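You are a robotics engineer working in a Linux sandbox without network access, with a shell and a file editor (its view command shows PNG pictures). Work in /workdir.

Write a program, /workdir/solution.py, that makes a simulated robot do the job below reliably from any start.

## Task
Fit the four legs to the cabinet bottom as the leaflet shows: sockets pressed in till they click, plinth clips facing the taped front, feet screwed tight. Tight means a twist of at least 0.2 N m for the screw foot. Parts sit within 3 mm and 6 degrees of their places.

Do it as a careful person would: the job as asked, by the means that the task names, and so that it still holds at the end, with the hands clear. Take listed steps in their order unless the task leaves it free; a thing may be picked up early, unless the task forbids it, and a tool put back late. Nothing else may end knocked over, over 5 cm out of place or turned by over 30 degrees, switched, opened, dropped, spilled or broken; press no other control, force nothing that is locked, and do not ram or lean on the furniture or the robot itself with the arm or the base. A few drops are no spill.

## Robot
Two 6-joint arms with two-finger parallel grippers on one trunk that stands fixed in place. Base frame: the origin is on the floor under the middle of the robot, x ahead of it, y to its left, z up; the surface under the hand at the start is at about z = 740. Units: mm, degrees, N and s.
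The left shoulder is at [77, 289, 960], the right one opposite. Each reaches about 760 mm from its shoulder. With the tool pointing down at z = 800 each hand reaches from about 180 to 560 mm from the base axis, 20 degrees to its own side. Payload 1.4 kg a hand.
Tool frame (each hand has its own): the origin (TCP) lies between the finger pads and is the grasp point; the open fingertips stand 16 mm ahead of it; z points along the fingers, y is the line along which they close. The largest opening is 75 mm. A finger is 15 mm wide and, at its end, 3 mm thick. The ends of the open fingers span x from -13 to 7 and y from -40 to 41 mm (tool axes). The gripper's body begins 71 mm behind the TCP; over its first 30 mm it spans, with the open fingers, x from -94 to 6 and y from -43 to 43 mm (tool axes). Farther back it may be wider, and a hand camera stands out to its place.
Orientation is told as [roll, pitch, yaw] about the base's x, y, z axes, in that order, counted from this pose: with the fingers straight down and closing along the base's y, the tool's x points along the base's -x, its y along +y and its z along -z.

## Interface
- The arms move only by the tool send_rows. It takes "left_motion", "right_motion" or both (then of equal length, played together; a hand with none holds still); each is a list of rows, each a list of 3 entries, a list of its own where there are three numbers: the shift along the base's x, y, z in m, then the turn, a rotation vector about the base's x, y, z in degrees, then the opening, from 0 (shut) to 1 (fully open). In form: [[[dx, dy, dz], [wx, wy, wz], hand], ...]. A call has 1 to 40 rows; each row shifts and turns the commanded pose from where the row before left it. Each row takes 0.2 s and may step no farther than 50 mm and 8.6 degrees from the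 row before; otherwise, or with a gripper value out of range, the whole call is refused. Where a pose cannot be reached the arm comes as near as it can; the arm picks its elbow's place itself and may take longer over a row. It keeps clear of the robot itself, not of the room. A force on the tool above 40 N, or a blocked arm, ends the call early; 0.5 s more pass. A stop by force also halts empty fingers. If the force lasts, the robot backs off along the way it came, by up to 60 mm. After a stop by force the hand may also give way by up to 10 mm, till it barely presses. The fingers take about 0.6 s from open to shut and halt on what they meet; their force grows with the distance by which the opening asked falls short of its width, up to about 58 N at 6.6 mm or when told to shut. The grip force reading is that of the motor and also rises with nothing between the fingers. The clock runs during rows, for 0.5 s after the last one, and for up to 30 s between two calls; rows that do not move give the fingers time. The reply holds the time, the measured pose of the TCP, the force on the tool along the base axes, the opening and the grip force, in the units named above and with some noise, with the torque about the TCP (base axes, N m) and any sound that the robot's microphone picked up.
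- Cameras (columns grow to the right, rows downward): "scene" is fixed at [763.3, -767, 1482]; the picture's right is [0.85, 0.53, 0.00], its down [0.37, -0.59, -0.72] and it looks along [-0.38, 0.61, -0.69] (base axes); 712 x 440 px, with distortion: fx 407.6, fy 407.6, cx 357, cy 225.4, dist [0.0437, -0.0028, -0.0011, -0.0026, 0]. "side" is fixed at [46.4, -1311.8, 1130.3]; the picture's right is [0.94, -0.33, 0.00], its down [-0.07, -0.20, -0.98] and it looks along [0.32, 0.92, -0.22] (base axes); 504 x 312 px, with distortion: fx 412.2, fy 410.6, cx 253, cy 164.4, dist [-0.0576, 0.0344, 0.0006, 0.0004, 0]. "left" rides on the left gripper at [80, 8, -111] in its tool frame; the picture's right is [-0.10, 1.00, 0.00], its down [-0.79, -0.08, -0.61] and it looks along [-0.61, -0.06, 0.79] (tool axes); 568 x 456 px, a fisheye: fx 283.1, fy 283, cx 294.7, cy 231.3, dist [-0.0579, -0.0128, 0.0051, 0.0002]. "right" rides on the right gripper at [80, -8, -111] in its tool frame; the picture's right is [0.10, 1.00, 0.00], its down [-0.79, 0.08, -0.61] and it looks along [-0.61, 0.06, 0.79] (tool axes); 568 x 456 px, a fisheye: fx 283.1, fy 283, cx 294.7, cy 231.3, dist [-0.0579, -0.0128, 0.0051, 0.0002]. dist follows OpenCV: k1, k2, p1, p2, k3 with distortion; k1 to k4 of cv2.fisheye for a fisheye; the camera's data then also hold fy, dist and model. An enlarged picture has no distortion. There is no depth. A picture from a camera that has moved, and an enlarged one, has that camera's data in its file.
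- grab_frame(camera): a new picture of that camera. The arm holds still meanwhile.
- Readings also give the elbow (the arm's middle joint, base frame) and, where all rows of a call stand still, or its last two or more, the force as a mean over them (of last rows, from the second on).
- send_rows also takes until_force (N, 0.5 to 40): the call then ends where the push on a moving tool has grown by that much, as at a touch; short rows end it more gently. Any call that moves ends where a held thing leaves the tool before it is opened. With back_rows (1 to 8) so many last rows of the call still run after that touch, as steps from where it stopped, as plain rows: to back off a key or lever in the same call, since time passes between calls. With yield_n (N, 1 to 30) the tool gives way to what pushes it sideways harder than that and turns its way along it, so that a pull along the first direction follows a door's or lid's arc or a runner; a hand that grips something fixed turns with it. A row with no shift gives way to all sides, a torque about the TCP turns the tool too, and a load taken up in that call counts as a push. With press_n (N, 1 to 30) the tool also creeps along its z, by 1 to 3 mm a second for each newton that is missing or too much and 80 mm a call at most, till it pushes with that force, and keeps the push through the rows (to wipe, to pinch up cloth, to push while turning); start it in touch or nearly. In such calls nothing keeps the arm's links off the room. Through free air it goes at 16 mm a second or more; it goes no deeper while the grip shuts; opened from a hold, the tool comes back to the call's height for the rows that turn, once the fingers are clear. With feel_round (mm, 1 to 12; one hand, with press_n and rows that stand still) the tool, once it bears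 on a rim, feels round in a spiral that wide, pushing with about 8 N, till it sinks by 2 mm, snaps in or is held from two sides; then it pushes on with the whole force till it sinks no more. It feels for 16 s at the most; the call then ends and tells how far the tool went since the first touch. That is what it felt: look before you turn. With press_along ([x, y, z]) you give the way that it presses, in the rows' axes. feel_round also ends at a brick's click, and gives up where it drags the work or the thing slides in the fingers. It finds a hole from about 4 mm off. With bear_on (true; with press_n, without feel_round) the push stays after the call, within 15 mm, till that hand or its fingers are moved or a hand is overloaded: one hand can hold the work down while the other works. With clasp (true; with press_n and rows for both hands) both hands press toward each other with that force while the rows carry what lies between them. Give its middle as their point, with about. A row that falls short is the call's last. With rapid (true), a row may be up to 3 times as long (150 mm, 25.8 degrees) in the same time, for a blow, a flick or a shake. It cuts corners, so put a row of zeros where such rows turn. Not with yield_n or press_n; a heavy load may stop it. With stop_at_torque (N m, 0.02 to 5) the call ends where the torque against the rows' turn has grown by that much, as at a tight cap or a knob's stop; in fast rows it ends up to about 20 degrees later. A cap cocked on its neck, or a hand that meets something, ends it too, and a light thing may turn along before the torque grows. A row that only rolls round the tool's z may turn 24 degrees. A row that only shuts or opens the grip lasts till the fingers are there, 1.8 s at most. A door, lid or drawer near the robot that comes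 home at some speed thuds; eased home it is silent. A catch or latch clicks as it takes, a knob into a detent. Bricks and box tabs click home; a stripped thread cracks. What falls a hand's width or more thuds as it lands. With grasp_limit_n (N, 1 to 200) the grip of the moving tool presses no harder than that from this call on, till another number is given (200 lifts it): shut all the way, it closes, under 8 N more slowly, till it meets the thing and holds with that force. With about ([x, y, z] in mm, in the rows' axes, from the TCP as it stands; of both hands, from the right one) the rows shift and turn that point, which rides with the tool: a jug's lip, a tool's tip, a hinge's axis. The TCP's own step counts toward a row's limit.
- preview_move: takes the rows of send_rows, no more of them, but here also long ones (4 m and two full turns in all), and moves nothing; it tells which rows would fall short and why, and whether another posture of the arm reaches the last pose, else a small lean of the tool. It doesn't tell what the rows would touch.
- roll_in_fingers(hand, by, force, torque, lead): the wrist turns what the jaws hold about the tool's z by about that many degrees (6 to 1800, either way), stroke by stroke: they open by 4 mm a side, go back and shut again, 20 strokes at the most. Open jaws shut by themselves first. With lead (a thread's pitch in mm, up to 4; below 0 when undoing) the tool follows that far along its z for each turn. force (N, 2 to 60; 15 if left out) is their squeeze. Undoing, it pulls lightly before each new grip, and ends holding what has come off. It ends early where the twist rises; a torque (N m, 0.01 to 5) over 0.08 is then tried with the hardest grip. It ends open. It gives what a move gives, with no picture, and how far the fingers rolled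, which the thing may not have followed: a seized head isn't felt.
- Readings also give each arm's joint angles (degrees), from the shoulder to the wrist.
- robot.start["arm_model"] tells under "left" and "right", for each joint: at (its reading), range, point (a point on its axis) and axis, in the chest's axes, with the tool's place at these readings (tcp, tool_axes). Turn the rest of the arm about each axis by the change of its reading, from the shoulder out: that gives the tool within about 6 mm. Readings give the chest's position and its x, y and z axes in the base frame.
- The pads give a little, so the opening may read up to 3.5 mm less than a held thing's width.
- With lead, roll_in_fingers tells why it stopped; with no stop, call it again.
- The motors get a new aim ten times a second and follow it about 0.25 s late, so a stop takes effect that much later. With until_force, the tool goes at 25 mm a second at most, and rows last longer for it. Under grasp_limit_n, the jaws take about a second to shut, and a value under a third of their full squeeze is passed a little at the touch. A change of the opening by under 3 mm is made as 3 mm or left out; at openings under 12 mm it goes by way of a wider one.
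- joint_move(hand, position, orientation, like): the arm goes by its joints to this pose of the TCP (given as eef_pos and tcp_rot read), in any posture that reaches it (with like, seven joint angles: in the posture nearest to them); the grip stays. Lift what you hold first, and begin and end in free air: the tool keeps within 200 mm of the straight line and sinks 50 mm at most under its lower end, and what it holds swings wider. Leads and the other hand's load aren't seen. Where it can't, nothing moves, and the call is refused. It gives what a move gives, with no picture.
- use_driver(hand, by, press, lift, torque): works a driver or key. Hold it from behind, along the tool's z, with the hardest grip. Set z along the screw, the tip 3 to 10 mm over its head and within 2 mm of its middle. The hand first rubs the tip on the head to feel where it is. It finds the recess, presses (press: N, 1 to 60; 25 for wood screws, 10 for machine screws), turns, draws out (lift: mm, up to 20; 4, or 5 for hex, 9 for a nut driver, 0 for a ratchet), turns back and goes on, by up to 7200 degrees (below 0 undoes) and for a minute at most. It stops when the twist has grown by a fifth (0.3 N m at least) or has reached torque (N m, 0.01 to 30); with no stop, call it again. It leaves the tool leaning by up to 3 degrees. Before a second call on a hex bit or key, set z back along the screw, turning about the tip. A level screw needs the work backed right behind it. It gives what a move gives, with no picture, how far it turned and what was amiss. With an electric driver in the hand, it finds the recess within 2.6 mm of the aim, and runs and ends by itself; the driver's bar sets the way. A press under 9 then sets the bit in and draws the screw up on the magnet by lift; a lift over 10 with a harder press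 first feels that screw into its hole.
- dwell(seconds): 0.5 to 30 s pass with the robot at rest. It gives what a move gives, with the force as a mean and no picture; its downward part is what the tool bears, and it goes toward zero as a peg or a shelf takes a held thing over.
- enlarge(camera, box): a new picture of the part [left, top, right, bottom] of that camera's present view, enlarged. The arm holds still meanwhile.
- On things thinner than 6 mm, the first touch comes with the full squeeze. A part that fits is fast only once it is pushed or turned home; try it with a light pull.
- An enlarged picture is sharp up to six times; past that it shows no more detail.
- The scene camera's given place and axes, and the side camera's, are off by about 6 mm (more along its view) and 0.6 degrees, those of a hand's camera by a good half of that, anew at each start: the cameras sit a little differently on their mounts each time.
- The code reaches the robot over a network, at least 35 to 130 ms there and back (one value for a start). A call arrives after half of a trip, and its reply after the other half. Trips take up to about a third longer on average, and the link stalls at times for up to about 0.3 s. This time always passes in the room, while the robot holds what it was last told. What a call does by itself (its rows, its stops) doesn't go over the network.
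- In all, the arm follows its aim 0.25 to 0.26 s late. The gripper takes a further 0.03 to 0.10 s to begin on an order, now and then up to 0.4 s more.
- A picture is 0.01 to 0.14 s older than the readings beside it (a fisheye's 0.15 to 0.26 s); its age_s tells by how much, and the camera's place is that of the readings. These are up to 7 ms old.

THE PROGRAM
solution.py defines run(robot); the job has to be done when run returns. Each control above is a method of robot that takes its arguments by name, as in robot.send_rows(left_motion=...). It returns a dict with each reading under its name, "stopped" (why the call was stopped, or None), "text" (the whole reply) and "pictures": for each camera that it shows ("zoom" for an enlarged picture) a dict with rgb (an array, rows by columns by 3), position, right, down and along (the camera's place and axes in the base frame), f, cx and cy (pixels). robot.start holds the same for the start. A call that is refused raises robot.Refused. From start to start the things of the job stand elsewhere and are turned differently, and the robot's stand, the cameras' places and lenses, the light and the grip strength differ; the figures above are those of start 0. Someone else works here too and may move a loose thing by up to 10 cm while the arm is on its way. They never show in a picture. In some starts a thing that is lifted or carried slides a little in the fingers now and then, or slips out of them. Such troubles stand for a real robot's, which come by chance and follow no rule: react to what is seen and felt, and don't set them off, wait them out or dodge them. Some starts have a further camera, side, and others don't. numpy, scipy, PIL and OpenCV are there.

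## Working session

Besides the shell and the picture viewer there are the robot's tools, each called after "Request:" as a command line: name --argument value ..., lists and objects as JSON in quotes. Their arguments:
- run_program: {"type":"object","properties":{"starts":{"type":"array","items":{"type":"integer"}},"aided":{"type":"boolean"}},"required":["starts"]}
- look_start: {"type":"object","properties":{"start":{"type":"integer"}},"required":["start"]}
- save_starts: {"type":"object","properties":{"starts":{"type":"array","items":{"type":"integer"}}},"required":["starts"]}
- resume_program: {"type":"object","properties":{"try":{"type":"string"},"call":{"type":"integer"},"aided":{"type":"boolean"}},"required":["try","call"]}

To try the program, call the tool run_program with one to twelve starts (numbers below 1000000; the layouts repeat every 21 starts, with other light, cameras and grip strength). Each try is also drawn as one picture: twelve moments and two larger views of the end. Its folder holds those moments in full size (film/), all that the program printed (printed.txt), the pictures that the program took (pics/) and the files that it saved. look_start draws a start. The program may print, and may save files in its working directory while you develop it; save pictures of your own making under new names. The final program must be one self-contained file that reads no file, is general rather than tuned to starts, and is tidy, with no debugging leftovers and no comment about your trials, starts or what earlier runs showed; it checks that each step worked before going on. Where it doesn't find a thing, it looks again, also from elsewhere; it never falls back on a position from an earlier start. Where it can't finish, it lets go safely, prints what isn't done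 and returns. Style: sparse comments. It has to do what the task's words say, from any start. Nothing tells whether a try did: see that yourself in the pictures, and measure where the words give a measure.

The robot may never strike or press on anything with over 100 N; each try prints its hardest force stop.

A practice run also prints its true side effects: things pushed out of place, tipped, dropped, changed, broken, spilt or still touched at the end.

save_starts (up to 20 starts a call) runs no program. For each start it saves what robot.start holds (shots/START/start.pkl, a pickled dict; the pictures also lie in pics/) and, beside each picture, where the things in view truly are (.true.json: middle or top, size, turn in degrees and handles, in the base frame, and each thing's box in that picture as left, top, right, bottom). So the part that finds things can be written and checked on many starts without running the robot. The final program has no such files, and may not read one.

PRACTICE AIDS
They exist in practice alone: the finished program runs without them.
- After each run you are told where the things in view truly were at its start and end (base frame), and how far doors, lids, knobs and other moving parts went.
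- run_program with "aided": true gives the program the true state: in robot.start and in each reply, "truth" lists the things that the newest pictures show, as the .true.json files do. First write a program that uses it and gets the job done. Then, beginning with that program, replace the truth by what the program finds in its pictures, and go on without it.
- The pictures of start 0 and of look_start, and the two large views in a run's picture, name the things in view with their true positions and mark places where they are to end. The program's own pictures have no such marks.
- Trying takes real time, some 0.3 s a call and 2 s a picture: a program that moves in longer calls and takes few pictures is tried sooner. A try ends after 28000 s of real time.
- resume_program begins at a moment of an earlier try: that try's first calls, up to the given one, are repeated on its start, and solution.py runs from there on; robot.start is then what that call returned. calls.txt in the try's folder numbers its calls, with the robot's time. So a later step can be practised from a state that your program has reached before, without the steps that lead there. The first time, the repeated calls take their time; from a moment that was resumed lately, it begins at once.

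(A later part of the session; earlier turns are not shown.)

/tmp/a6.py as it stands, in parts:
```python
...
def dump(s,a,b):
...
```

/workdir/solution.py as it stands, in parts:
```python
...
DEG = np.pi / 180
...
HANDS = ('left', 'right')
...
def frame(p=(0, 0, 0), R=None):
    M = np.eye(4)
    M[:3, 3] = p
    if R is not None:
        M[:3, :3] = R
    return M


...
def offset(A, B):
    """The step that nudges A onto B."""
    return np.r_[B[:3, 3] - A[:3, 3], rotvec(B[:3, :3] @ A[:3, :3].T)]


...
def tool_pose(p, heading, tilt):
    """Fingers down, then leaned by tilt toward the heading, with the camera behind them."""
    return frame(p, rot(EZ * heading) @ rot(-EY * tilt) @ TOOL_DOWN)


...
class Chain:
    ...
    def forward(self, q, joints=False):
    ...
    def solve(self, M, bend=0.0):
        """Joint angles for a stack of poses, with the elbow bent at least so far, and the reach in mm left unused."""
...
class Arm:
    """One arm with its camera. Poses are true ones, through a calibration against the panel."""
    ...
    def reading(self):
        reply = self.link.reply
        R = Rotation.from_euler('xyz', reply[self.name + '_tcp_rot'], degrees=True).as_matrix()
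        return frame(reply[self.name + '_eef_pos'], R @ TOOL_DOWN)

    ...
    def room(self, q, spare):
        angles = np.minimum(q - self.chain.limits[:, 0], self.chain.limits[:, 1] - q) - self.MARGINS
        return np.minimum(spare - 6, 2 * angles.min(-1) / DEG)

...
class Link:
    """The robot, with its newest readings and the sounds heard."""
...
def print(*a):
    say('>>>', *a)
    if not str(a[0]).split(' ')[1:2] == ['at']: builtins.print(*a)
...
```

```bash
cd /workdir && cat src/b_shapes.py src/c_vision.py src/e_find.py | head -c 29000
```

```text
# ---------------------------------------------------------------- shapes

def circle(r, z, n=40, phase=0.0):
    a = phase + np.arange(n) * 2 * np.pi / n
    return np.c_[r * np.cos(a), r * np.sin(a), np.full(n, float(z))]


def hexagon(across, z):
    """Two of the flats face along x."""
    return circle(across / np.sqrt(3), z, 6, 30 * DEG)


def rounded(width, depth, r, z):
    points = []
    for k, (sx, sy) in enumerate(((1, 1), (-1, 1), (-1, -1), (1, -1))):
        for a in (k + np.linspace(0, 1, 5)) * np.pi / 2:
            points.append((sx * (width / 2 - r) + r * np.cos(a), sy * (depth / 2 - r) + r * np.sin(a), z))
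    return np.array(points)


def rectangle(x0, x1, y0, y1, z):
    return np.array([(x0, y0, z), (x1, y0, z), (x1, y1, z), (x0, y1, z)], float)


def box(x0, x1, y0, y1, z0, z1):
    return np.r_[rectangle(x0, x1, y0, y1, z0), rectangle(x0, x1, y0, y1, z1)]


class Shape:
    """A union of convex pieces, with points sampled along the edges that show in pictures."""

    def __init__(self, colour=None, spacing=2.5, roughness=0.0):
        self.colour, self.spacing, self.roughness = colour, spacing, roughness
        self.pieces, self.samples = [], []

    def solid(self, *loops):
        self.pieces.append(np.vstack(loops))

    def edge(self, a, b, normal_a, normal_b, smooth=False):
        count = max(1, round(norm(b - a) / self.spacing))
        for t in (np.arange(count) + 0.5) / count:
            self.samples.append(np.r_[a + t * (b - a), unit(b - a), normal_a, normal_b, smooth])

    def skin(self, loops, first=True, last=True):
        """Edges of the surface through these loops; first and last close it with flat caps."""
        loops = list(loops)
        if first:
            loops.insert(0, 0 * loops[0] + loops[0].mean(0))
        if last:
            loops.append(0 * loops[-1] + loops[-1].mean(0))
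        L = np.array(loops)
        N = np.roll(L, -1, 1)
        normals = unit(np.cross(N[1:] - L[:-1], L[1:] - N[:-1]))
        for i, j in np.ndindex(normals.shape[:2]):
            bend = normals[i, j] @ normals[i, j - 1]
            if bend < 0.9999:
                self.edge(L[i, j], L[i + 1, j], normals[i, j - 1], normals[i, j], bend > 0.7)
            if i:
                self.edge(L[i, j], N[i, j], normals[i - 1, j], normals[i, j], normals[i - 1, j] @ normals[i, j] > 0.95)

    def done(self):
        planes, self.firsts = [], []
        for piece in self.pieces:
            self.firsts.append(sum(map(len, planes)))
            equations = ConvexHull(piece).equations
            planes.append(equations[np.unique(equations.round(4), axis=0, return_index=True)[1]])
        self.planes = np.vstack(planes)
        self.corners = np.vstack(self.pieces)
        self.centre = (self.corners.min(0) + self.corners.max(0)) / 2
        self.radius = np.linalg.norm(self.corners - self.centre, axis=1).max()
        if self.samples:
            S = np.array(self.samples)
            S = S[self.distance(S[:, :3]) > -0.3]
            self.points, self.tangents, self.normal_a, self.normal_b = (S[:, i:i + 3] for i in (0, 3, 6, 9))
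            self.smooth = S[:, 12] > 0
        return self

    def distance(self, points):
        """A lower bound of each point's distance to the shape; negative inside."""
        d = points @ self.planes[:, :3].T + self.planes[:, 3]
        return np.maximum.reduceat(d, self.firsts, axis=-1).min(-1)

    def hides(self, eye, points, grow=0.0):
        """Which of the sight lines from eye to the points run through the shape."""
        rays = points - eye
        out = np.zeros(len(points), bool)
        t = np.clip(rays @ (self.centre - eye) / (rays ** 2).sum(1), 0, 1)
        near = np.linalg.norm(eye + rays * t[:, None] - self.centre, axis=1) < self.radius + abs(grow)
        if near.any():
            slope = rays[near] @ self.planes[:, :3].T + 1e-12
            t = (grow - self.planes[:, :3] @ eye - self.planes[:, 3]) / slope
            enter = np.maximum.reduceat(np.where(slope < 0, t, 0), self.firsts, axis=1)
            leave = np.minimum.reduceat(np.where(slope > 0, t, 1), self.firsts, axis=1)
            out[near] = (np.maximum(enter, 0) < np.minimum(leave, 1)).any(1)
        return out

    def filling(self, step):
        """Grid points inside the shape."""
        lo, hi = self.corners.min(0), self.corners.max(0)
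        axes = [np.linspace(a + 1, b - 1, max(2, int((b - a) / step) + 1)) for a, b in zip(lo, hi)]
        grid = np.stack(np.meshgrid(*axes), -1).reshape(-1, 3)
        return grid[self.distance(grid) < 0]


def socket_shape():
    """Origin under the flange; the dowels lie along y."""
    s = Shape('black')
    plate = [rounded(52, 66, 7.8, 0), rounded(52, 66, 7.8, 2.8), rounded(51.2, 65.2, 7.4, 3.2)]
    s.solid(*plate)
    s.skin(plate)
    collar = [hexagon(38.1, 3.2), hexagon(38.1, 27), hexagon(29.8, 27), hexagon(26.8, 25.5), hexagon(26.8, 3.2)]
    s.skin(collar, False, False)
    for j in range(6):
        s.solid(*[loop[[j - 1, j]] for loop in collar])
    for y in (-16, 16):
        dowel = [circle(r, z, 16) + (0, y, 0) for r, z in ((2.8, -10), (3.8, -8.5), (3.8, 0))]
        s.solid(*dowel)
        s.skin(dowel, True, False)
    return s.done()


def tube_shape():
    """Origin at the hexagonal end."""
    s = Shape('grey')
    spigot = [hexagon(23.4, 0), hexagon(26.1, 1.5), hexagon(26.1, 24.5)]
    s.solid(*spigot)
    s.skin(spigot, True, False)
    s.solid(circle(16, 24.5, 20), circle(16, 78, 20))
    s.solid(circle(14, 78, 20), circle(14, 96, 20))
    s.skin([circle(16, 24.5), circle(16, 78), circle(14.1, 78), circle(14.1, 94), circle(13.1, 96)])
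    return s.done()


def foot_shape():
    """Origin at the mouth of the neck; the fluted rim is taken as round."""
    s = Shape('black', roughness=0.35)
    profile = [(18.7, 0), (18.7, 27), (27.8, 34), (28.6, 34), (28.6, 44)]
    for i in (0, 1, 3):
        s.solid(circle(*profile[i], 20), circle(*profile[i + 1], 20))
    s.skin([circle(r, z) for r, z in profile])
    return s.done()


def clip_shape():
    """Origin under the middle of the ring; the plate faces -y."""
    s = Shape('orange')
    wall = np.array([(16.7, 0), (20.7, 0), (20.7, 20), (16.7, 20)])
    loops = [np.c_[wall[:, 0] * np.cos(a), wall[:, 0] * np.sin(a), wall[:, 1]] for a in np.linspace(420, 120, 31) * DEG]
    s.skin(loops)
    for i in range(0, 30, 3):
        s.solid(loops[i], loops[i + 1], loops[i + 2], loops[i + 3])
    for x, y0, y1 in ((7, -28, -18), (21.9, -31.9, -27.9)):
        s.solid(box(-x, x, y0, y1, 0, 20))
        s.skin([rectangle(-x, x, y0, y1, 0), rectangle(-x, x, y0, y1, 20)])
    return s.done()


def panel_shape():
    """Origin in the middle of the top; the tape lies toward -y."""
    s = Shape('white', 6.0)
    s.solid(box(-132, 132, -150, 150, -18, 0))
    top = rectangle(-132, 132, -149, 150, 0)
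    for a, b in zip(top, np.roll(top, -1, 0)):
        outward = unit(np.cross(b - a, EZ))
        s.edge(a, b, EZ, outward)
        s.edge(a - 18 * EZ, b - 18 * EZ, outward, -EZ)
    holes = [circle(4, 0, 16) + (x, y + d, 0) for (x, y), d in itertools.product(LEGS, (-16, 16))]
    for loop in [rectangle(-50, 50, -144, -120, 0)] + holes:
        for a, b in zip(loop, np.roll(loop, -1, 0)):
            s.edge(a, b, EZ, unit(EZ - 0.01 * unit(np.cross(b - a, EZ))))
    return s.done()


# z, far edge in x, and the inner and outer face's distance from the pad
FINGER_SECTIONS = [(-74, -94, 4, 28), (-51.5, -94, 4.1, 23), (-35.1, -54.2, 3.1, 16.2), (-17.5, -33.7, 1, 8.9),
                   (-7.5, -24.7, 0.5, 6.3), (5.5, -13.1, 0, 4.3), (13.5, -5.3, 0, 2.8)]


def finger_shape(sides, gap=0.0):
    """Fingers in tool axes, with their pads this far apart."""
    s = Shape('black')
    for side in sides:
        loops = [rectangle(x, 6, *sorted((side * (gap / 2 + inner), side * (gap / 2 + outer))), z)
                 for z, x, inner, outer in FINGER_SECTIONS]
        for pair in zip(loops, loops[1:]):
            s.solid(*pair)
        s.skin(loops[2:], False, True)
    return s.done()


def palm_shape():
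    s = Shape()
    s.solid(box(-96, 7, -45, 45, -87, -61))
    s.solid(box(-94, -70, -25, 25, -112, -87))
    s.solid(circle(31, -87, 12) - EX * 44, circle(31, -200, 12) - EX * 44)
    return s.done()


# ---------------------------------------------------------------- pictures

def camera_pose(picture):
    u, _, vt = np.linalg.svd(np.array([picture['right'], picture['down'], picture['along']], float).T)
    return frame(picture['position'], u @ vt)


def ramp(x, lo, hi):
    return np.clip((x - lo) / (hi - lo), 0, 1)


class Body:
    def __init__(self, shape, pose):
        self.shape, self.pose = shape, pose


class View:
    """A picture, the camera's pose, and the bodies that ride with the camera (in its frame)."""

    def __init__(self, picture, pose, gain=(1, 1, 1), riders=()):
        self.pose, self.riders = pose, list(riders)
        self.focal = np.array([picture['f'], picture.get('fy', picture['f'])], float)
        self.centre = np.array([picture['cx'], picture['cy']], float)
        self.model, self.dist = picture.get('model'), picture.get('dist')
        self.raw = np.asarray(picture['rgb'])
        self.size = np.array(self.raw.shape[1::-1])
        self.balance(gain)

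    def balance(self, gain):
        self.rgb = cv2.GaussianBlur(self.raw.astype(np.float32), (0, 0), 0.7) * np.float32(gain)
        red, green, blue = self.rgb[::4, ::4].transpose(2, 0, 1)
        wood = (red > 1.2 * blue + 4) & (red < 1.6 * green) & (red > green)
        self.wood = float(np.percentile(green[wood], 70)) if wood.mean() > 0.03 else 0.65 * float(np.percentile(green, 85))

    def pixels(self, X):
        """Pixels of points given in the camera's frame."""
        if self.model == 'fisheye':
            r = np.hypot(X[..., 0], X[..., 1]) + 1e-9
            a = np.arctan2(r, X[..., 2])
            k, a2 = self.dist, a * a
            u = X[..., :2] * (a * (1 + a2 * (k[0] + a2 * (k[1] + a2 * (k[2] + a2 * k[3])))) / r)[..., None]
        else:
            u = X[..., :2] / np.maximum(X[..., 2:], 1e-3)
        return u * self.focal + self.centre

    def project(self, points):
        """Pixels of base-frame points, and which of them lie in the picture."""
        X = apply(inv(self.pose), points)
        uv = self.pixels(X)
        ahead = X[..., 2] > 0.45 * np.linalg.norm(X, axis=-1)
        return uv, ahead & (uv > 3).all(-1) & (uv < self.size - 4).all(-1)

    def colours(self, uv, image=None):
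        uv = uv.astype(np.float32)
        return cv2.remap(self.rgb if image is None else image, uv[..., 0], uv[..., 1], cv2.INTER_LINEAR,
                         borderMode=cv2.BORDER_REPLICATE)

    def likeness(self, rgb, colour):
        """How well each colour fits the named one, from 0 to 1."""
        red, green, blue = np.moveaxis(rgb, -1, 0)
        warm = (red - blue) / (red + blue + 12)
        light = green / self.wood
        if colour == 'orange':
            return ramp((red - green) / (red + green + 10), 0.19, 0.28)
        if colour == 'yellow':
            return ramp((np.minimum(red, green) - blue) / (green + 10), 0.35, 0.5) * ramp(green / (red + 1), 0.9, 0.98)
        if colour == 'white':
            return ramp(warm, 0.14, 0.07) * ramp(light, 0.75, 1.05)
        plain = ramp(warm + 0.17 * light, 0.27, 0.19) * ramp(warm, -0.26, -0.17)
        if colour == 'grey in any light':
            return ramp(warm + 0.17 * np.minimum(light, 1), 0.37, 0.26) * ramp(warm, -0.3, -0.2) * ramp(light, 0.02, 0.08)
        if colour == 'grey':
            return plain * ramp(light, 0.08, 0.2) * ramp(light, 1.5, 1.2)
        return np.maximum(ramp(light, 0.3, 0.18), plain * ramp(light, 0.65, 0.42))

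    def placed(self, body):
        return self.pose @ body.pose if body in self.riders else body.pose

    def hidden(self, points, bodies, but=None, grow=0.6):
        out = np.zeros(len(points), bool)
        for body in itertools.chain(self.riders, bodies):
            if body is not but:
                back = inv(self.placed(body))
                out |= body.shape.hides(apply(back, self.pose[:3, 3]), apply(back, points), grow)
        return out


class Edges:
    """The edges of one body as one view should show them, and what the picture has across each."""

    def __init__(self, view, body, others, reach):
        self.view, self.body = view, body
        shape, M = body.shape, view.placed(body)
        eye = apply(inv(M), view.pose[:3, 3])
        sight = unit(eye - shape.points)
        a, b = (sight * shape.normal_a).sum(1), (sight * shape.normal_b).sum(1)
        contour = a * b <= 0
        index = np.flatnonzero(contour | ((np.minimum(a, b) > 0.12) & ~shape.smooth))
        world = apply(M, shape.points[index])
        keep = view.project(world)[1] & ~shape.hides(eye, shape.points[index], -0.25)
        keep[keep] = ~view.hidden(world[keep], others, body)
        index = index[keep]
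        self.count = len(index)
        if not self.count:
            return
        self.points = P = shape.points[index]
        outward = unit(np.cross(shape.tangents[index], sight[index]))
        first, second = shape.normal_a[index], shape.normal_b[index]
        facing = second - first * dot(first, second)[:, None] if shape.colour == 'white' else first + second
        outward *= np.where((outward * facing).sum(1) < 0, -1, 1)[:, None]
        self.outer = contour[index] & ~shape.hides(eye, eye + (P + 0.8 * outward - eye) * 3)
        if shape.colour == 'white':
            self.outer = (second[:, 2] > 0.5) | (self.outer & (first[:, 2] > 0.5))
        # Faces that are seen at a slant mirror the light, those that face upward most of all.
        glancing = (0.55, 0) if view.model else (0.85, 0.45)
        self.shiny = ~shape.smooth[index] & np.any([(c > 0) & (c < np.where(n @ M[2, :3] > 0.7, *glancing))
                                                    for c, n in ((a[index], first), (b[index], second))], 0)
        self.uv, ahead, aside = view.project(apply(M, np.array([P, P + 0.1 * shape.tangents[index], P + 0.1 * outward])))[0]
        along = unit(ahead - self.uv)
        self.normal = along[:, ::-1] * (1, -1)
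        self.normal *= np.where(((aside - self.uv) * self.normal).sum(1) < 0, -1, 1)[:, None]
        self.scale = float(np.median(np.linalg.norm(aside - self.uv, axis=1))) * 10
        self.clear = np.minimum(1, np.linalg.norm(ahead - self.uv, axis=1) * 10 * shape.spacing / 2.5)
        self.measure(along, int(np.ceil(reach * self.scale)) + 5)

    def measure(self, along, half):
        view, colour = self.view, self.body.shape.colour
        self.steps = np.arange(-half, half + 1.0)
        line = self.uv[:, None] + self.steps[:, None] * self.normal[:, None]
        rgb = sum(view.colours(line + k * along[:, None]) for k in (-1, 0, 1)) / 3
        slope = np.gradient(rgb, axis=1)
        like = view.likeness(rgb, colour)
        inside, outside = np.roll(like, 3, 1), np.roll(like, -3, 1)
        if colour == 'grey' and view.model is None:
            inside = np.maximum(inside, 0.8 * np.roll(view.likeness(rgb, 'grey in any light'), 3, 1))
        size = np.linalg.norm(slope, axis=2) / 1.73
        if colour == 'white':
            size, gate = np.maximum(-slope[..., 2], 0), 0.3 + 0.7 * inside
        else:
            change = ramp(slope.sum(2), -1, 1) if colour == 'black' else 1 - 0.6 * np.minimum(inside, outside)
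            gate = np.where(self.outer[:, None], (0.15 + 0.85 * inside) * (0.2 + 0.8 * change),
                            0.6 * np.minimum(inside, outside))
            if colour == 'black':
                gate[self.shiny] = np.maximum(gate, np.where(self.outer[:, None], 0.6, 0.6 * np.maximum(inside, outside)))[self.shiny]
        before, after = np.roll(size, 1, 1), np.roll(size, -1, 1)
        peak = (size > before) & (size >= after) & (abs(self.steps) < half - 2)
        contrast = (size / (2.0 + 0.03 * rgb.mean(2))) ** 2
        self.strength = peak * gate * contrast / (1 + contrast) * (0.7 + 0.3 * size / (size.max(1, keepdims=True) + 1e-6))
        self.place = self.steps + peak * 0.5 * (after - before) / np.maximum(2 * size - before - after, 1e-6)

    def best_shift(self, reach):
        """The shift in the picture that lays most edges on something."""
        span = reach * self.scale
        step = max(1.0, span / 12)
        grid = np.arange(-span, span + 0.1, step)
        shifts = np.stack(np.meshgrid(grid, grid), -1).reshape(-1, 2)
        width = 2 * int(step + 0.7) + 1
        wide = cv2.blur(cv2.dilate(self.strength.astype(np.float32), np.ones((1, width))), (width, 1))
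        columns = np.clip(np.rint(self.normal @ shifts.T - self.steps[0]).astype(int), 0, len(self.steps) - 1)
        votes = self.clear @ np.take_along_axis(wide, columns, 1)
        return shifts[np.argmax(votes * (1 - 0.1 * (shifts ** 2).sum(1) / span ** 2))]

    def match(self, window, shift=(0, 0)):
        expected = self.normal @ shift
        self.window = max((window + self.body.shape.roughness) * self.scale, 1.2)
        merit = self.strength * np.exp(-0.5 * ((self.place - expected[:, None]) / self.window) ** 2)
        pick = (np.arange(self.count), merit.argmax(1))
        self.found = self.place[pick]
        self.weight = self.strength[pick] * (abs(self.found - expected) < 2.5 * self.window) * self.clear

    def linearise(self):
        """Residuals in pixels, and their slopes for steps of the body and of the camera."""
        view, M = self.view, self.view.placed(self.body)
        world = apply(M, self.points)
        X = apply(inv(view.pose), world)
        uv = view.pixels(np.array([X, X + 0.01 * EX, X + 0.01 * EY, X + 0.01 * EZ]))
        slope = ((uv[1:] - uv[0]) * self.normal).sum(2).T * 100
        residual = ((uv[0] - self.uv) * self.normal).sum(1) - self.found
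        if self.body in view.riders:
            return residual, np.c_[slope, np.cross(X - self.body.pose[:3, 3], slope)], None
        slope = slope @ view.pose[:3, :3].T
        return (residual, np.c_[slope, np.cross(world - M[:3, 3], slope)],
                -np.c_[slope, np.cross(world - view.pose[:3, 3], slope)])

    def support(self):
        """The weight of the outline that lies on an edge of the picture, of the whole outline, and all edges' merit."""
        near = np.exp(-0.5 * (self.place / max(0.9, (0.45 + self.body.shape.roughness) * self.scale)) ** 2)
        found = np.minimum(1, np.where(self.outer, 1.4, 2.2) * (self.strength * near).max(1))
        weight = self.clear * self.outer
        return weight @ found, weight.sum(), self.clear @ (found - 0.15)


def slack(xy, z, lean, yaw):
    """Prior information from the spreads of a pose, in mm and degrees."""
    return np.diag(1 / np.array([xy, xy, z, lean * DEG, lean * DEG, yaw * DEG]) ** 2)


def slack_along(R, shifts, turns):
    """The same, for spreads along and about the axes of R."""
    axes = np.kron(np.eye(2), R)
    return axes @ np.diag(1 / np.r_[shifts, np.array(turns) * DEG] ** 2) @ axes.T


def all_edges(views, targets, others, reach):
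    riders = {body for view in views for body in view.riders}
    blockers = [body for body in dict.fromkeys([*targets, *others]) if body not in riders]
    sets = [Edges(view, body, blockers, reach) for view in views for body in targets
            if body in view.riders or body not in riders]
    return [edges for edges in sets if edges.count > 5]


def rate(views, body, others=()):
    """The share of the body's outline that the views show, and a merit to choose between poses by."""
    found, whole, merit = np.sum([(0, 0, 0)] + [edges.support() for edges in all_edges(views, [body], others, 1)], 0)
    return found / (whole + 4), merit


def fit(views, targets, loose, others=(), reach=5.0, finest=0.4):
    """Moves the loose bodies and views so that the targets' edges lie on those of the pictures.

    loose maps each to its prior information. Returns the information of each after the fit.
    """
    index = {thing: slice(6 * i, 6 * i + 6) for i, thing in enumerate(loose)}
    first = {thing: thing.pose for thing in loose}
    windows = [reach * 0.4]
    while windows[-1] > finest * 1.01:
        windows.append(max(finest, windows[-1] * 0.55))
    for stage, window in enumerate(windows + [finest]):
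        sets = all_edges(views, targets, others, reach * 1.3 if stage == 0 else window * 2.5)
        for edges in sets:
            edges.match(window, edges.best_shift(reach) if stage == 0 and reach > 1.5 else (0, 0))
        for step in range(4):
            H, g = np.zeros((6 * len(loose),) * 2), np.zeros(6 * len(loose))
            for thing, prior in loose.items():
                H[index[thing], index[thing]] = prior
                g[index[thing]] = prior @ offset(first[thing], thing.pose)
            for edges in sets:
                residual, by_body, by_view = edges.linearise()
                width = edges.window * (4 if step == 0 and stage == 0 else 0.6)
                weight = edges.weight / (1 + (residual / width) ** 2) / (0.5 * edges.window) ** 2
                slopes = [(index[t], J) for t, J in ((edges.body, by_body), (edges.view, by_view))
                          if t in loose and J is not None]
                for rows, A in slopes:
                    g[rows] += A.T @ (weight * residual)
                    for columns, B in slopes:
                        H[rows, columns] += A.T @ (weight[:, None] * B)
            change = -np.linalg.solve(H, g)
            for thing in loose:
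                thing.pose = nudge(thing.pose, change[index[thing]])
    return {thing: H[rows, rows] for thing, rows in index.items()}


# ---------------------------------------------------------------- finding the parts

class Kind:
    """A sort of part: its shape, how many turns about z look alike (0: all), and the ways it can rest."""

    def __init__(self, name, shape, count, fold, sure, rests):
        self.name, self.shape, self.count, self.fold, self.sure = name, shape, count, fold, sure
        self.rests = [self.resting(rot(EY * pitch * DEG) @ rot(EZ * spin * DEG)) for pitch, spin in rests]
        self.filling = shape.filling(4)
        self.hull = Shape()
        self.hull.solid(shape.corners)
        self.hull.done()

    def resting(self, R):
        corners = self.shape.corners @ R.T
        return frame((*-(R @ self.shape.centre)[:2], -corners[:, 2].min()), R)

    def yaws(self, rest, step):
        if abs(rest[2, 2]) < 0.99 or self.fold == 1:
            return np.arange(0, 360, step) * DEG
        return np.arange(0, 180, step) * DEG if self.fold == 2 else [0.0]


SOCKET = Kind('socket', socket_shape(), 4, 2, 0.78, [(0, 0), (23.3, 0), (180, 0), (104.5, 0), (112, 90)])
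TUBE = Kind('tube', tube_shape(), 4, 6, 0.6, [(0, 0), (90, 0), (180, 0)])
CLIP = Kind('clip', clip_shape(), 2, 1, 0.66, [(0, 0), (90, 90), (90, -90), (90, 0)])
FOOT = Kind('foot', foot_shape(), 4, 0, 0.7, [(0, 0), (73.8, 0), (180, 0)])
KINDS = (SOCKET, TUBE, CLIP, FOOT)


class Part(Body):
    def __init__(self, kind, pose):
        super().__init__(kind.shape, pose)
        self.kind, self.home = kind, False

    def middle(self):
        return apply(self.pose, self.shape.centre)

    def corners(self):
        return apply(self.pose, self.shape.corners)


def open_pixels(view):
    """Where the picture shows the scene, rather than the hand or the lens's rim."""
    mask = cv2.erode(np.uint8(view.rgb.max(2) > 5), np.ones((3, 3))) | 0
    rows, columns = np.indices(mask.shape)
    mask[np.hypot(columns - view.centre[0], rows - view.centre[1]) < 0.9 * view.focal[0]] = 1
    for body in view.riders:
        for piece in body.shape.pieces:
            points = np.linspace(piece[:, None], piece[None], 5).reshape(-1, 3)
            outline = cv2.convexHull(np.int32(view.pixels(apply(body.pose, points))))
            cv2.fillConvexPoly(mask, outline, 0)
            cv2.polylines(mask, [outline], True, 0, 5)
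    return mask


class Carving:
    """How much each cell above a stretch of table shows in the colour of a part, in all views that have it."""

    CELL = 5.0
    COLOURS = ('black', 'grey', 'orange')

    def __init__(self, views, low, high):
        self.origin = np.array([*low, TABLE_Z + 3])
        axes = [np.arange(a, b, self.CELL, dtype=np.float32) for a, b in zip(self.origin, (*high, TABLE_Z + 125))]
        grid = np.stack(np.meshgrid(*axes, indexing='ij'), -1)
        sums = np.zeros((*grid.shape[:3], 5), np.float32)
        for view in views:
            uv, seen = view.project(grid.reshape(len(grid), -1, 3))
            layers = np.stack([view.likeness(view.rgb, colour) for colour in self.COLOURS], -1)
            layers = np.dstack([layers, layers.max(2)]).astype(np.float32)
            weight = seen * view.colours(uv, np.float32(open_pixels(view)))
            sums += np.dstack([view.colours(uv, layers) * weight[..., None], weight]).reshape(sums.shape)
        solid = ramp(sums[..., 3] / (sums[..., 4] + 0.15), 0.55, 0.88) * ramp(sums[..., 4], 1.2, 2)
        self.cells = {colour: solid * ramp(sums[..., i] / (sums[..., 3] + 1e-3), 0.3, 0.65)
                      for i, colour in enumerate(self.COLOURS)}

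    def guesses(self, kind):
        """Places where a part of this kind may lie, as (score, poses to try there)."""
        cells = self.cells[kind.shape.colour]
        padded = np.pad(cells, ((14, 14), (14, 14), (0, 8)))
        spots = np.argwhere(cv2.blur(cells[:, :, :9].sum(2), (5, 5))[::2, ::2] > 1) * 2
        around = np.stack(np.meshgrid(*[np.arange(-12, 13) * 6.0] * 2, np.arange(3, 110, 6.0)), -1).reshape(-1, 3)
        heights = (TABLE_Z, BOARD_Z, PANEL_Z)

        def mean(points, M):
            steps = np.rint((apply(M, points) - self.origin * EZ) / self.CELL + (14, 14, 0)).astype(int).clip(0)
            index = np.ravel_multi_index(steps.T, padded.shape) + (spots @ np.array(padded.strides[:2]) // 4)[:, None]
            return padded.ravel()[index].mean(1)

        tables = []
        for rest in kind.rests:
            gap = kind.hull.distance(apply(inv(rest), around))
            inner, outer = apply(rest, kind.filling), around[(gap > 5) & (gap < 12)]
            inner, outer = inner[::len(inner) // 150 + 1], outer[::len(outer) // 150 + 1]
            tables.append(np.array([[mean(inner, M) - 0.6 * mean(outer, M) for M in (level(0, 0, z, yaw) for z in heights)]
                                    for yaw in kind.yaws(rest, 20)]))
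        places, left = [], np.max([table.max((0, 1)) for table in tables], 0)
        while len(left) and left.max() > 0.3 and len(places) < kind.count + 6:
            near, options = np.linalg.norm(spots - spots[left.argmax()], axis=1) * self.CELL, []
            for rest, table in zip(kind.rests, tables):
                table, yaws = table * (near < 16), np.array(kind.yaws(rest, 20))
                for rank in range(4):
                    i, j, k = np.unravel_index(table.argmax(), table.shape)
                    if table[i, j, k] > left.max() - 0.15:
                        pose = level(*(self.origin[:2] + spots[k] * self.CELL), heights[j], yaws[i]) @ rest
                        options.append((table[i, j, k] + 0.1 * (rest is kind.rests[0]) - 0.03 * rank, pose))
                    table[abs(wrap(yaws - yaws[i])) < 50 * DEG] = 0
            places.append((left.max(), [pose for _, pose in sorted(options, key=lambda option: -option[0])]))
            left[near < 35] = 0
        return places


def look_alikes(kind, pose):
    """Poses that a rough sighting can't tell from this one."""
    if kind is TUBE:
        ends = [np.eye(4), frame((0, 0, 96), rot(EX * np.pi))]
        return [pose @ end @ turn(EZ, spin * DEG) for end in ends for spin in (0, 20, 40)]
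    if kind is SOCKET and abs(pose[2, 2]) > 0.5:
        return [pose @ turn(EZ, spin * DEG) for spin in (0, 60, 120)]
    return [pose]


def nearest_views(views, point, count=3):
    marks = point + np.r_[circle(30, 0, 4), [(0, 0, 0), (0, 0, 25)]]

    def worth(view):
        seen, away = view.project(marks)[1] & ~view.hidden(marks, ()), view.pose[:3, 3] - point
        return seen.mean() ** 2 * (0.5 + unit(away)[2]) / norm(away)

    return sorted(views, key=worth)[-count:]


def best_fit(views, kind, poses, others, reach, enough=1.0):
    """Fits a part from each of these poses in turn, till one shows well enough; returns the best as (share, part)."""
    kept, results = [view.pose for view in views], []
    for pose in poses:
        part = Part(kind, pose)
        if reach > 4:
            fit(views, [part], {part: slack(reach, 6, 5, 25)}, others, reach, 2)
        loose = {view: slack(1, 1, 0.15, 0.15) for view in views if len(views) > 1}
        fit(views, [part], {part: slack_along(part.pose[:3, :3], (4, 4, 4), (5, 5, 12)), **loose}, others, 3, 0.6)
        results.append((*rate(views, part, others), part))
        for view, old in zip(views, kept):
            view.pose = old
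        if results[-1][0] > enough:
            
```

```bash
cd /workdir; grep -l preview_move src/*.py tools/*.py
```

```text
(no output)
```

View /workdir/start0/pics/000_scene.png

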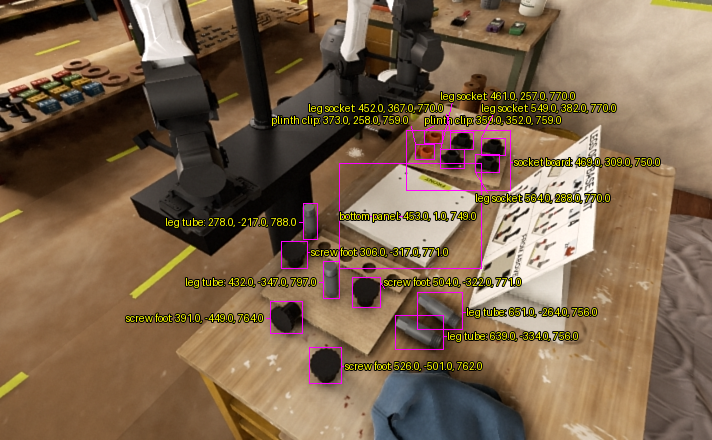

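```bash
cd /workdir && cat > src/e12.py <<'EOF'
import pickle
def run(robot):
    link = Link(robot); arms = [Arm(link, n) for n in HANDS]; out = []
    for arm in arms[:1]:
        R0 = arm.reading()
        for y, z, h, t in [(-62, 770, 0, 0), (128, 770, 0, 0), (0, 800, 0, 0), (0, 880, 0, 0), (0, 950, 0, 0), (300, 770, 0, 0), (0, 770, -60, 0), (0, 770, -60, 30)]:
            A = tool_pose((400, y, z), h * DEG, t * DEG); s = offset(R0, A)
            rows = [[(s[:3] / 1000).tolist(), (s[3:] / DEG).tolist(), 1.0]] + [[[-0.02, 0, 0], [0, 0, 0], 1.0]] * 12
            r = robot.preview_move(**{arm.name + '_motion': rows})
            print(y, z, h, t, {k: v for k, v in r.items() if k not in ('pictures',)})
EOF
cat src/[a-z]_*.py src/e12.py > solution.py
```

```text
(no output)
```

Request:
run_program --starts '[35]' --aided true

```text
start 35: the program ran to its end; ended at 0 s after 8 calls; force stops 0; side effects: none; picture: runs/023_start35/film.png
truly, at the start (base frame, mm): bottom panel middle [385.0, 47.0, 749.0], turned 92.0 degrees; leg tube middle [289.0, -195.0, 797.0], turned -90.0 degrees; leg tube middle [343.0, -254.0, 797.0], turned 173.0 degrees; leg tube middle [542.0, -320.0, 788.0], turned 55.0 degrees; leg tube middle [498.0, -152.0, 797.0], turned 128.0 degrees; plinth clip middle [287.0, 437.0, 759.0], turned 111.0 degrees; plinth clip middle [290.0, 328.0, 759.0], turned -88.0 degrees; leg socket middle [480.0, 428.0, 770.0], turned -88.0 degrees; leg socket middle [483.0, 333.0, 770.0], turned -88.0 degrees; leg socket middle [393.0, 416.0, 770.0], turned 5.0 degrees; leg socket middle [385.0, 330.0, 770.0], turned -88.0 degrees; screw foot middle [248.0, -261.0, 771.0], turned -107.0 degrees; screw foot middle [382.0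, -376.0, 771.0], turned 164.0 degrees; screw foot middle [418.0, -275.0, 771.0], turned -90.0 degrees; screw foot middle [464.0, -374.0, 771.0], turned -79.0 degrees; socket board middle [392.0, 366.0, 750.0], turned -88.0 degrees
truly, at the end (base frame, mm): bottom panel middle [385.0, 47.0, 749.0], turned 92.0 degrees; leg tube middle [289.0, -195.0, 797.0], turned -90.0 degrees; leg tube middle [343.0, -254.0, 797.0], turned 173.0 degrees; leg tube middle [542.0, -320.0, 788.0], turned 55.0 degrees; leg tube middle [498.0, -152.0, 797.0], turned 128.0 degrees; plinth clip middle [287.0, 437.0, 759.0], turned 111.0 degrees; plinth clip middle [290.0, 328.0, 759.0], turned -88.0 degrees; leg socket middle [480.0, 428.0, 770.0], turned -88.0 degrees; leg socket middle [483.0, 333.0, 770.0], turned -88.0 degrees; leg socket middle [393.0, 416.0, 770.0], turned 5.0 degrees; leg socket middle [385.0, 330.0, 770.0], turned -88.0 degrees; screw foot middle [248.0, -261.0, 771.0], turned -107.0 degrees; screw foot middle [382.0, -376.0, 771.0], turned 164.0 degrees; screw foot middle [418.0, -275.0, 771.0], turned -90.0 degrees; screw foot middle [464.0, -374.0, 771.0], turned -79.0 degrees; socket board middle [392.0, 366.0, 750.0], turned -88.0 degrees
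degrees; no clear posture reaches the last pose from here)", 'left hand would fall short': "row 10, 11, 12, 13 (row 10: the arm would meet the robot's body; short by 17.0 mm and 0.0 degrees; no clear posture reaches the last pose from here)", 'truth': [{'name': 'bottom panel', 'centre': [385.0, 47.0, 749.0], 'size': [264.0, 300.0, 18.0], 'yaw': 92.0, 'tilt': 0, 'foot_top_z': [740.0, 758.0]}, {'name': 'leg tube', 'centre': [289.0, -195.0, 797.0], 'size': [32.0, 32.0, 96.0], 'yaw': -90.0, 'tilt': 0, 'foot_top_z': [749.0, 845.0]}, {'name': 'leg tube', 'centre': [343.0, -254.0, 797.0], 'size': [32.0, 32.0, 96.0], 'yaw': 173.0, 'tilt': 0, 'foot_top_z': [749.0, 845.0]}, {'name': 'leg tube', 'centre': [542.0, -320.0, 788.0], 'size': [32.0, 32.0, 96.0], 'yaw': 55.0, 'tilt': 0, 'foot_top_z': [740.0, 836.0]}, {'name': 'leg tube', 'centre': [498.0, -152.0, 797.0], 'size': [32.0, 32.0, 96.0], 'yaw': 128.0, 'tilt': 0, 'foot_top_z': [749.0, 845.0]}, {'name': 'plinth clip', 'centre': [287.0, 437.0, 759.0], 'size': [44.0, 52.0, 20.0], 'yaw': 111.0, 'tilt': 0, 'foot_top_z': [749.0, 769.0]}, {'name': 'plinth clip', 'centre': [290.0, 328.0, 759.0], 'size': [44.0, 52.0, 20.0], 'yaw': -88.0, 'tilt': 0, 'foot_top_z': [749.0, 769.0]}, {'name': 'leg socket', 'centre': [480.0, 428.0, 770.0], 'size': [52.0, 66.0, 38.0], 'yaw': -88.0, 'tilt': 0, 'foot_top_z': [751.0, 788.0]}, {'name': 'leg socket', 'centre': [483.0, 333.0, 770.0], 'size': [52.0, 66.0, 38.0], 'yaw': -88.0, 'tilt': 0, 'foot_top_z': [751.0, 788.0]}, {'name': 'leg socket', 'centre': [393.0, 416.0, 770.0], 'size': [52.0, 66.0, 38.0], 'yaw': 5.0, 'tilt': 0, 'foot_top_z': [751.0, 788.0]}, {'name': 'leg socket', 'centre': [385.0, 330.0, 770.0], 'size': [52.0, 66.0, 38.0], 'yaw': -88.0, 'tilt': 0, 'foot_top_z': [751.0, 788.0]}, {'name': 'screw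 foot', 'centre': [248.0, -261.0, 771.0], 'size': [58.0, 58.0, 44.0], 'yaw': -107.0, 'tilt': 0, 'foot_top_z': [749.0, 793.0]}, {'name': 'screw foot', 'centre': [382.0, -376.0, 771.0], 'size': [58.0, 58.0, 44.0], 'yaw': 164.0, 'tilt': 0, 'foot_top_z': [749.0, 793.0]}, {'name': 'screw foot', 'centre': [418.0, -275.0, 771.0], 'size': [58.0, 58.0, 44.0], 'yaw': -90.0, 'tilt': 0, 'foot_top_z': [749.0, 793.0]}, {'name': 'screw foot', 'centre': [464.0, -374.0, 771.0], 'size': [58.0, 58.0, 44.0], 'yaw': -79.0, 'tilt': 0, 'foot_top_z': [749.0, 793.0]}, {'name': 'socket board', 'centre': [392.0, 366.0, 750.0], 'size': [220.0, 280.0, 21.0], 'yaw': -88.0, 'tilt': 0, 'foot_top_z': [740.0, 761.0]}]}
```

```bash
cd /workdir && cat > src/e12.py <<'EOF'
import pickle
def run(robot):
    link = Link(robot); arms = [Arm(link, n) for n in HANDS]; out = []; rng = np.random.default_rng(1)
    import time; t0 = time.time()
    while len(out) < 700 and time.time() - t0 < 1200:
        arm = arms[len(out) % 2]
        R0 = arm.reading()
        y, z, h, t = rng.uniform(-300, 480) * arm.side, rng.choice([rng.uniform(740, 830), rng.uniform(760, 1000)]), rng.uniform(-180, 180), rng.uniform(-50, 55)
        A = tool_pose((380, y, z), h * DEG, t * DEG)
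        path = np.array([frame((-15 * i, 0, 0)) @ A for i in range(16)])
        q, spare = arm.chain.solve(path); room = arm.room(q, spare)
        if room[:9].min() < 0: continue
        # go by joints so that the same posture is kept
        q0 = arm.chain.solve(R0)[0]; rows = []; prev = R0
        for qq in np.linspace(q0, q[0], 6)[1:]:
            M = arm.chain.forward(qq); s = offset(prev, M); prev = M
            rows.append([(s[:3] / 1000).tolist(), (s[3:] / DEG).tolist(), 0.6])
        rows += [[[-0.015, 0, 0], [0, 0, 0], 0.6]] * 15
        try: r = robot.preview_move(**{arm.name + '_motion': rows})
        except robot.Refused as e: r = {'refused': str(e)}
        out.append((arm.name, A, (y, z, h, t), room, {k: v for k, v in r.items() if k not in ('pictures', 'truth', 'text')}))
        if len(out) % 20 == 0: pickle.dump(out, open('scan.pkl', 'wb'))
    pickle.dump(out, open('scan.pkl', 'wb'))
    print(len(out), time.time() - t0)
EOF
cat src/[a-z]_*.py src/e12.py > solution.py
```

```text
(no output)
```

Request:
run_program --starts '[35]' --aided true

```text
start 35: the program ran to its end; ended at 38 s after 700 calls; force stops 0; side effects: none; picture: runs/024_start35/film.png
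truly, at the start (base frame, mm): bottom panel middle [385.0, 47.0, 749.0], turned 92.0 degrees; leg tube middle [289.0, -195.0, 797.0], turned -90.0 degrees; leg tube middle [343.0, -254.0, 797.0], turned 173.0 degrees; leg tube middle [542.0, -320.0, 788.0], turned 55.0 degrees; leg tube middle [498.0, -152.0, 797.0], turned 128.0 degrees; plinth clip middle [287.0, 437.0, 759.0], turned 111.0 degrees; plinth clip middle [290.0, 328.0, 759.0], turned -88.0 degrees; leg socket middle [480.0, 428.0, 770.0], turned -88.0 degrees; leg socket middle [483.0, 333.0, 770.0], turned -88.0 degrees; leg socket middle [393.0, 416.0, 770.0], turned 5.0 degrees; leg socket middle [385.0, 330.0, 770.0], turned -88.0 degrees; screw foot middle [248.0, -261.0, 771.0], turned -107.0 degrees; screw foot middle [382.0, -376.0, 771.0], turned 164.0 degrees; screw foot middle [418.0, -275.0, 771.0], turned -90.0 degrees; screw foot middle [464.0, -374.0, 771.0], turned -79.0 degrees; socket board middle [392.0, 366.0, 750.0], turned -88.0 degrees
truly, at the end (base frame, mm): bottom panel middle [385.0, 47.0, 749.0], turned 92.0 degrees; leg tube middle [289.0, -195.0, 797.0], turned -90.0 degrees; leg tube middle [343.0, -254.0, 797.0], turned 173.0 degrees; leg tube middle [542.0, -320.0, 788.0], turned 55.0 degrees; leg tube middle [498.0, -152.0, 797.0], turned 128.0 degrees; plinth clip middle [287.0, 437.0, 759.0], turned 111.0 degrees; plinth clip middle [290.0, 328.0, 759.0], turned -88.0 degrees; leg socket middle [480.0, 428.0, 770.0], turned -88.0 degrees; leg socket middle [483.0, 333.0, 770.0], turned -88.0 degrees; leg socket middle [393.0, 416.0, 770.0], turned 5.0 degrees; leg socket middle [385.0, 330.0, 770.0], turned -88.0 degrees; screw foot middle [248.0, -261.0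, 771.0], turned -107.0 degrees; screw foot middle [382.0, -376.0, 771.0], turned 164.0 degrees; screw foot middle [418.0, -275.0, 771.0], turned -90.0 degrees; screw foot middle [464.0, -374.0, 771.0], turned -79.0 degrees; socket board middle [392.0, 366.0, 750.0], turned -88.0 degrees
700 380.12130665779114
```

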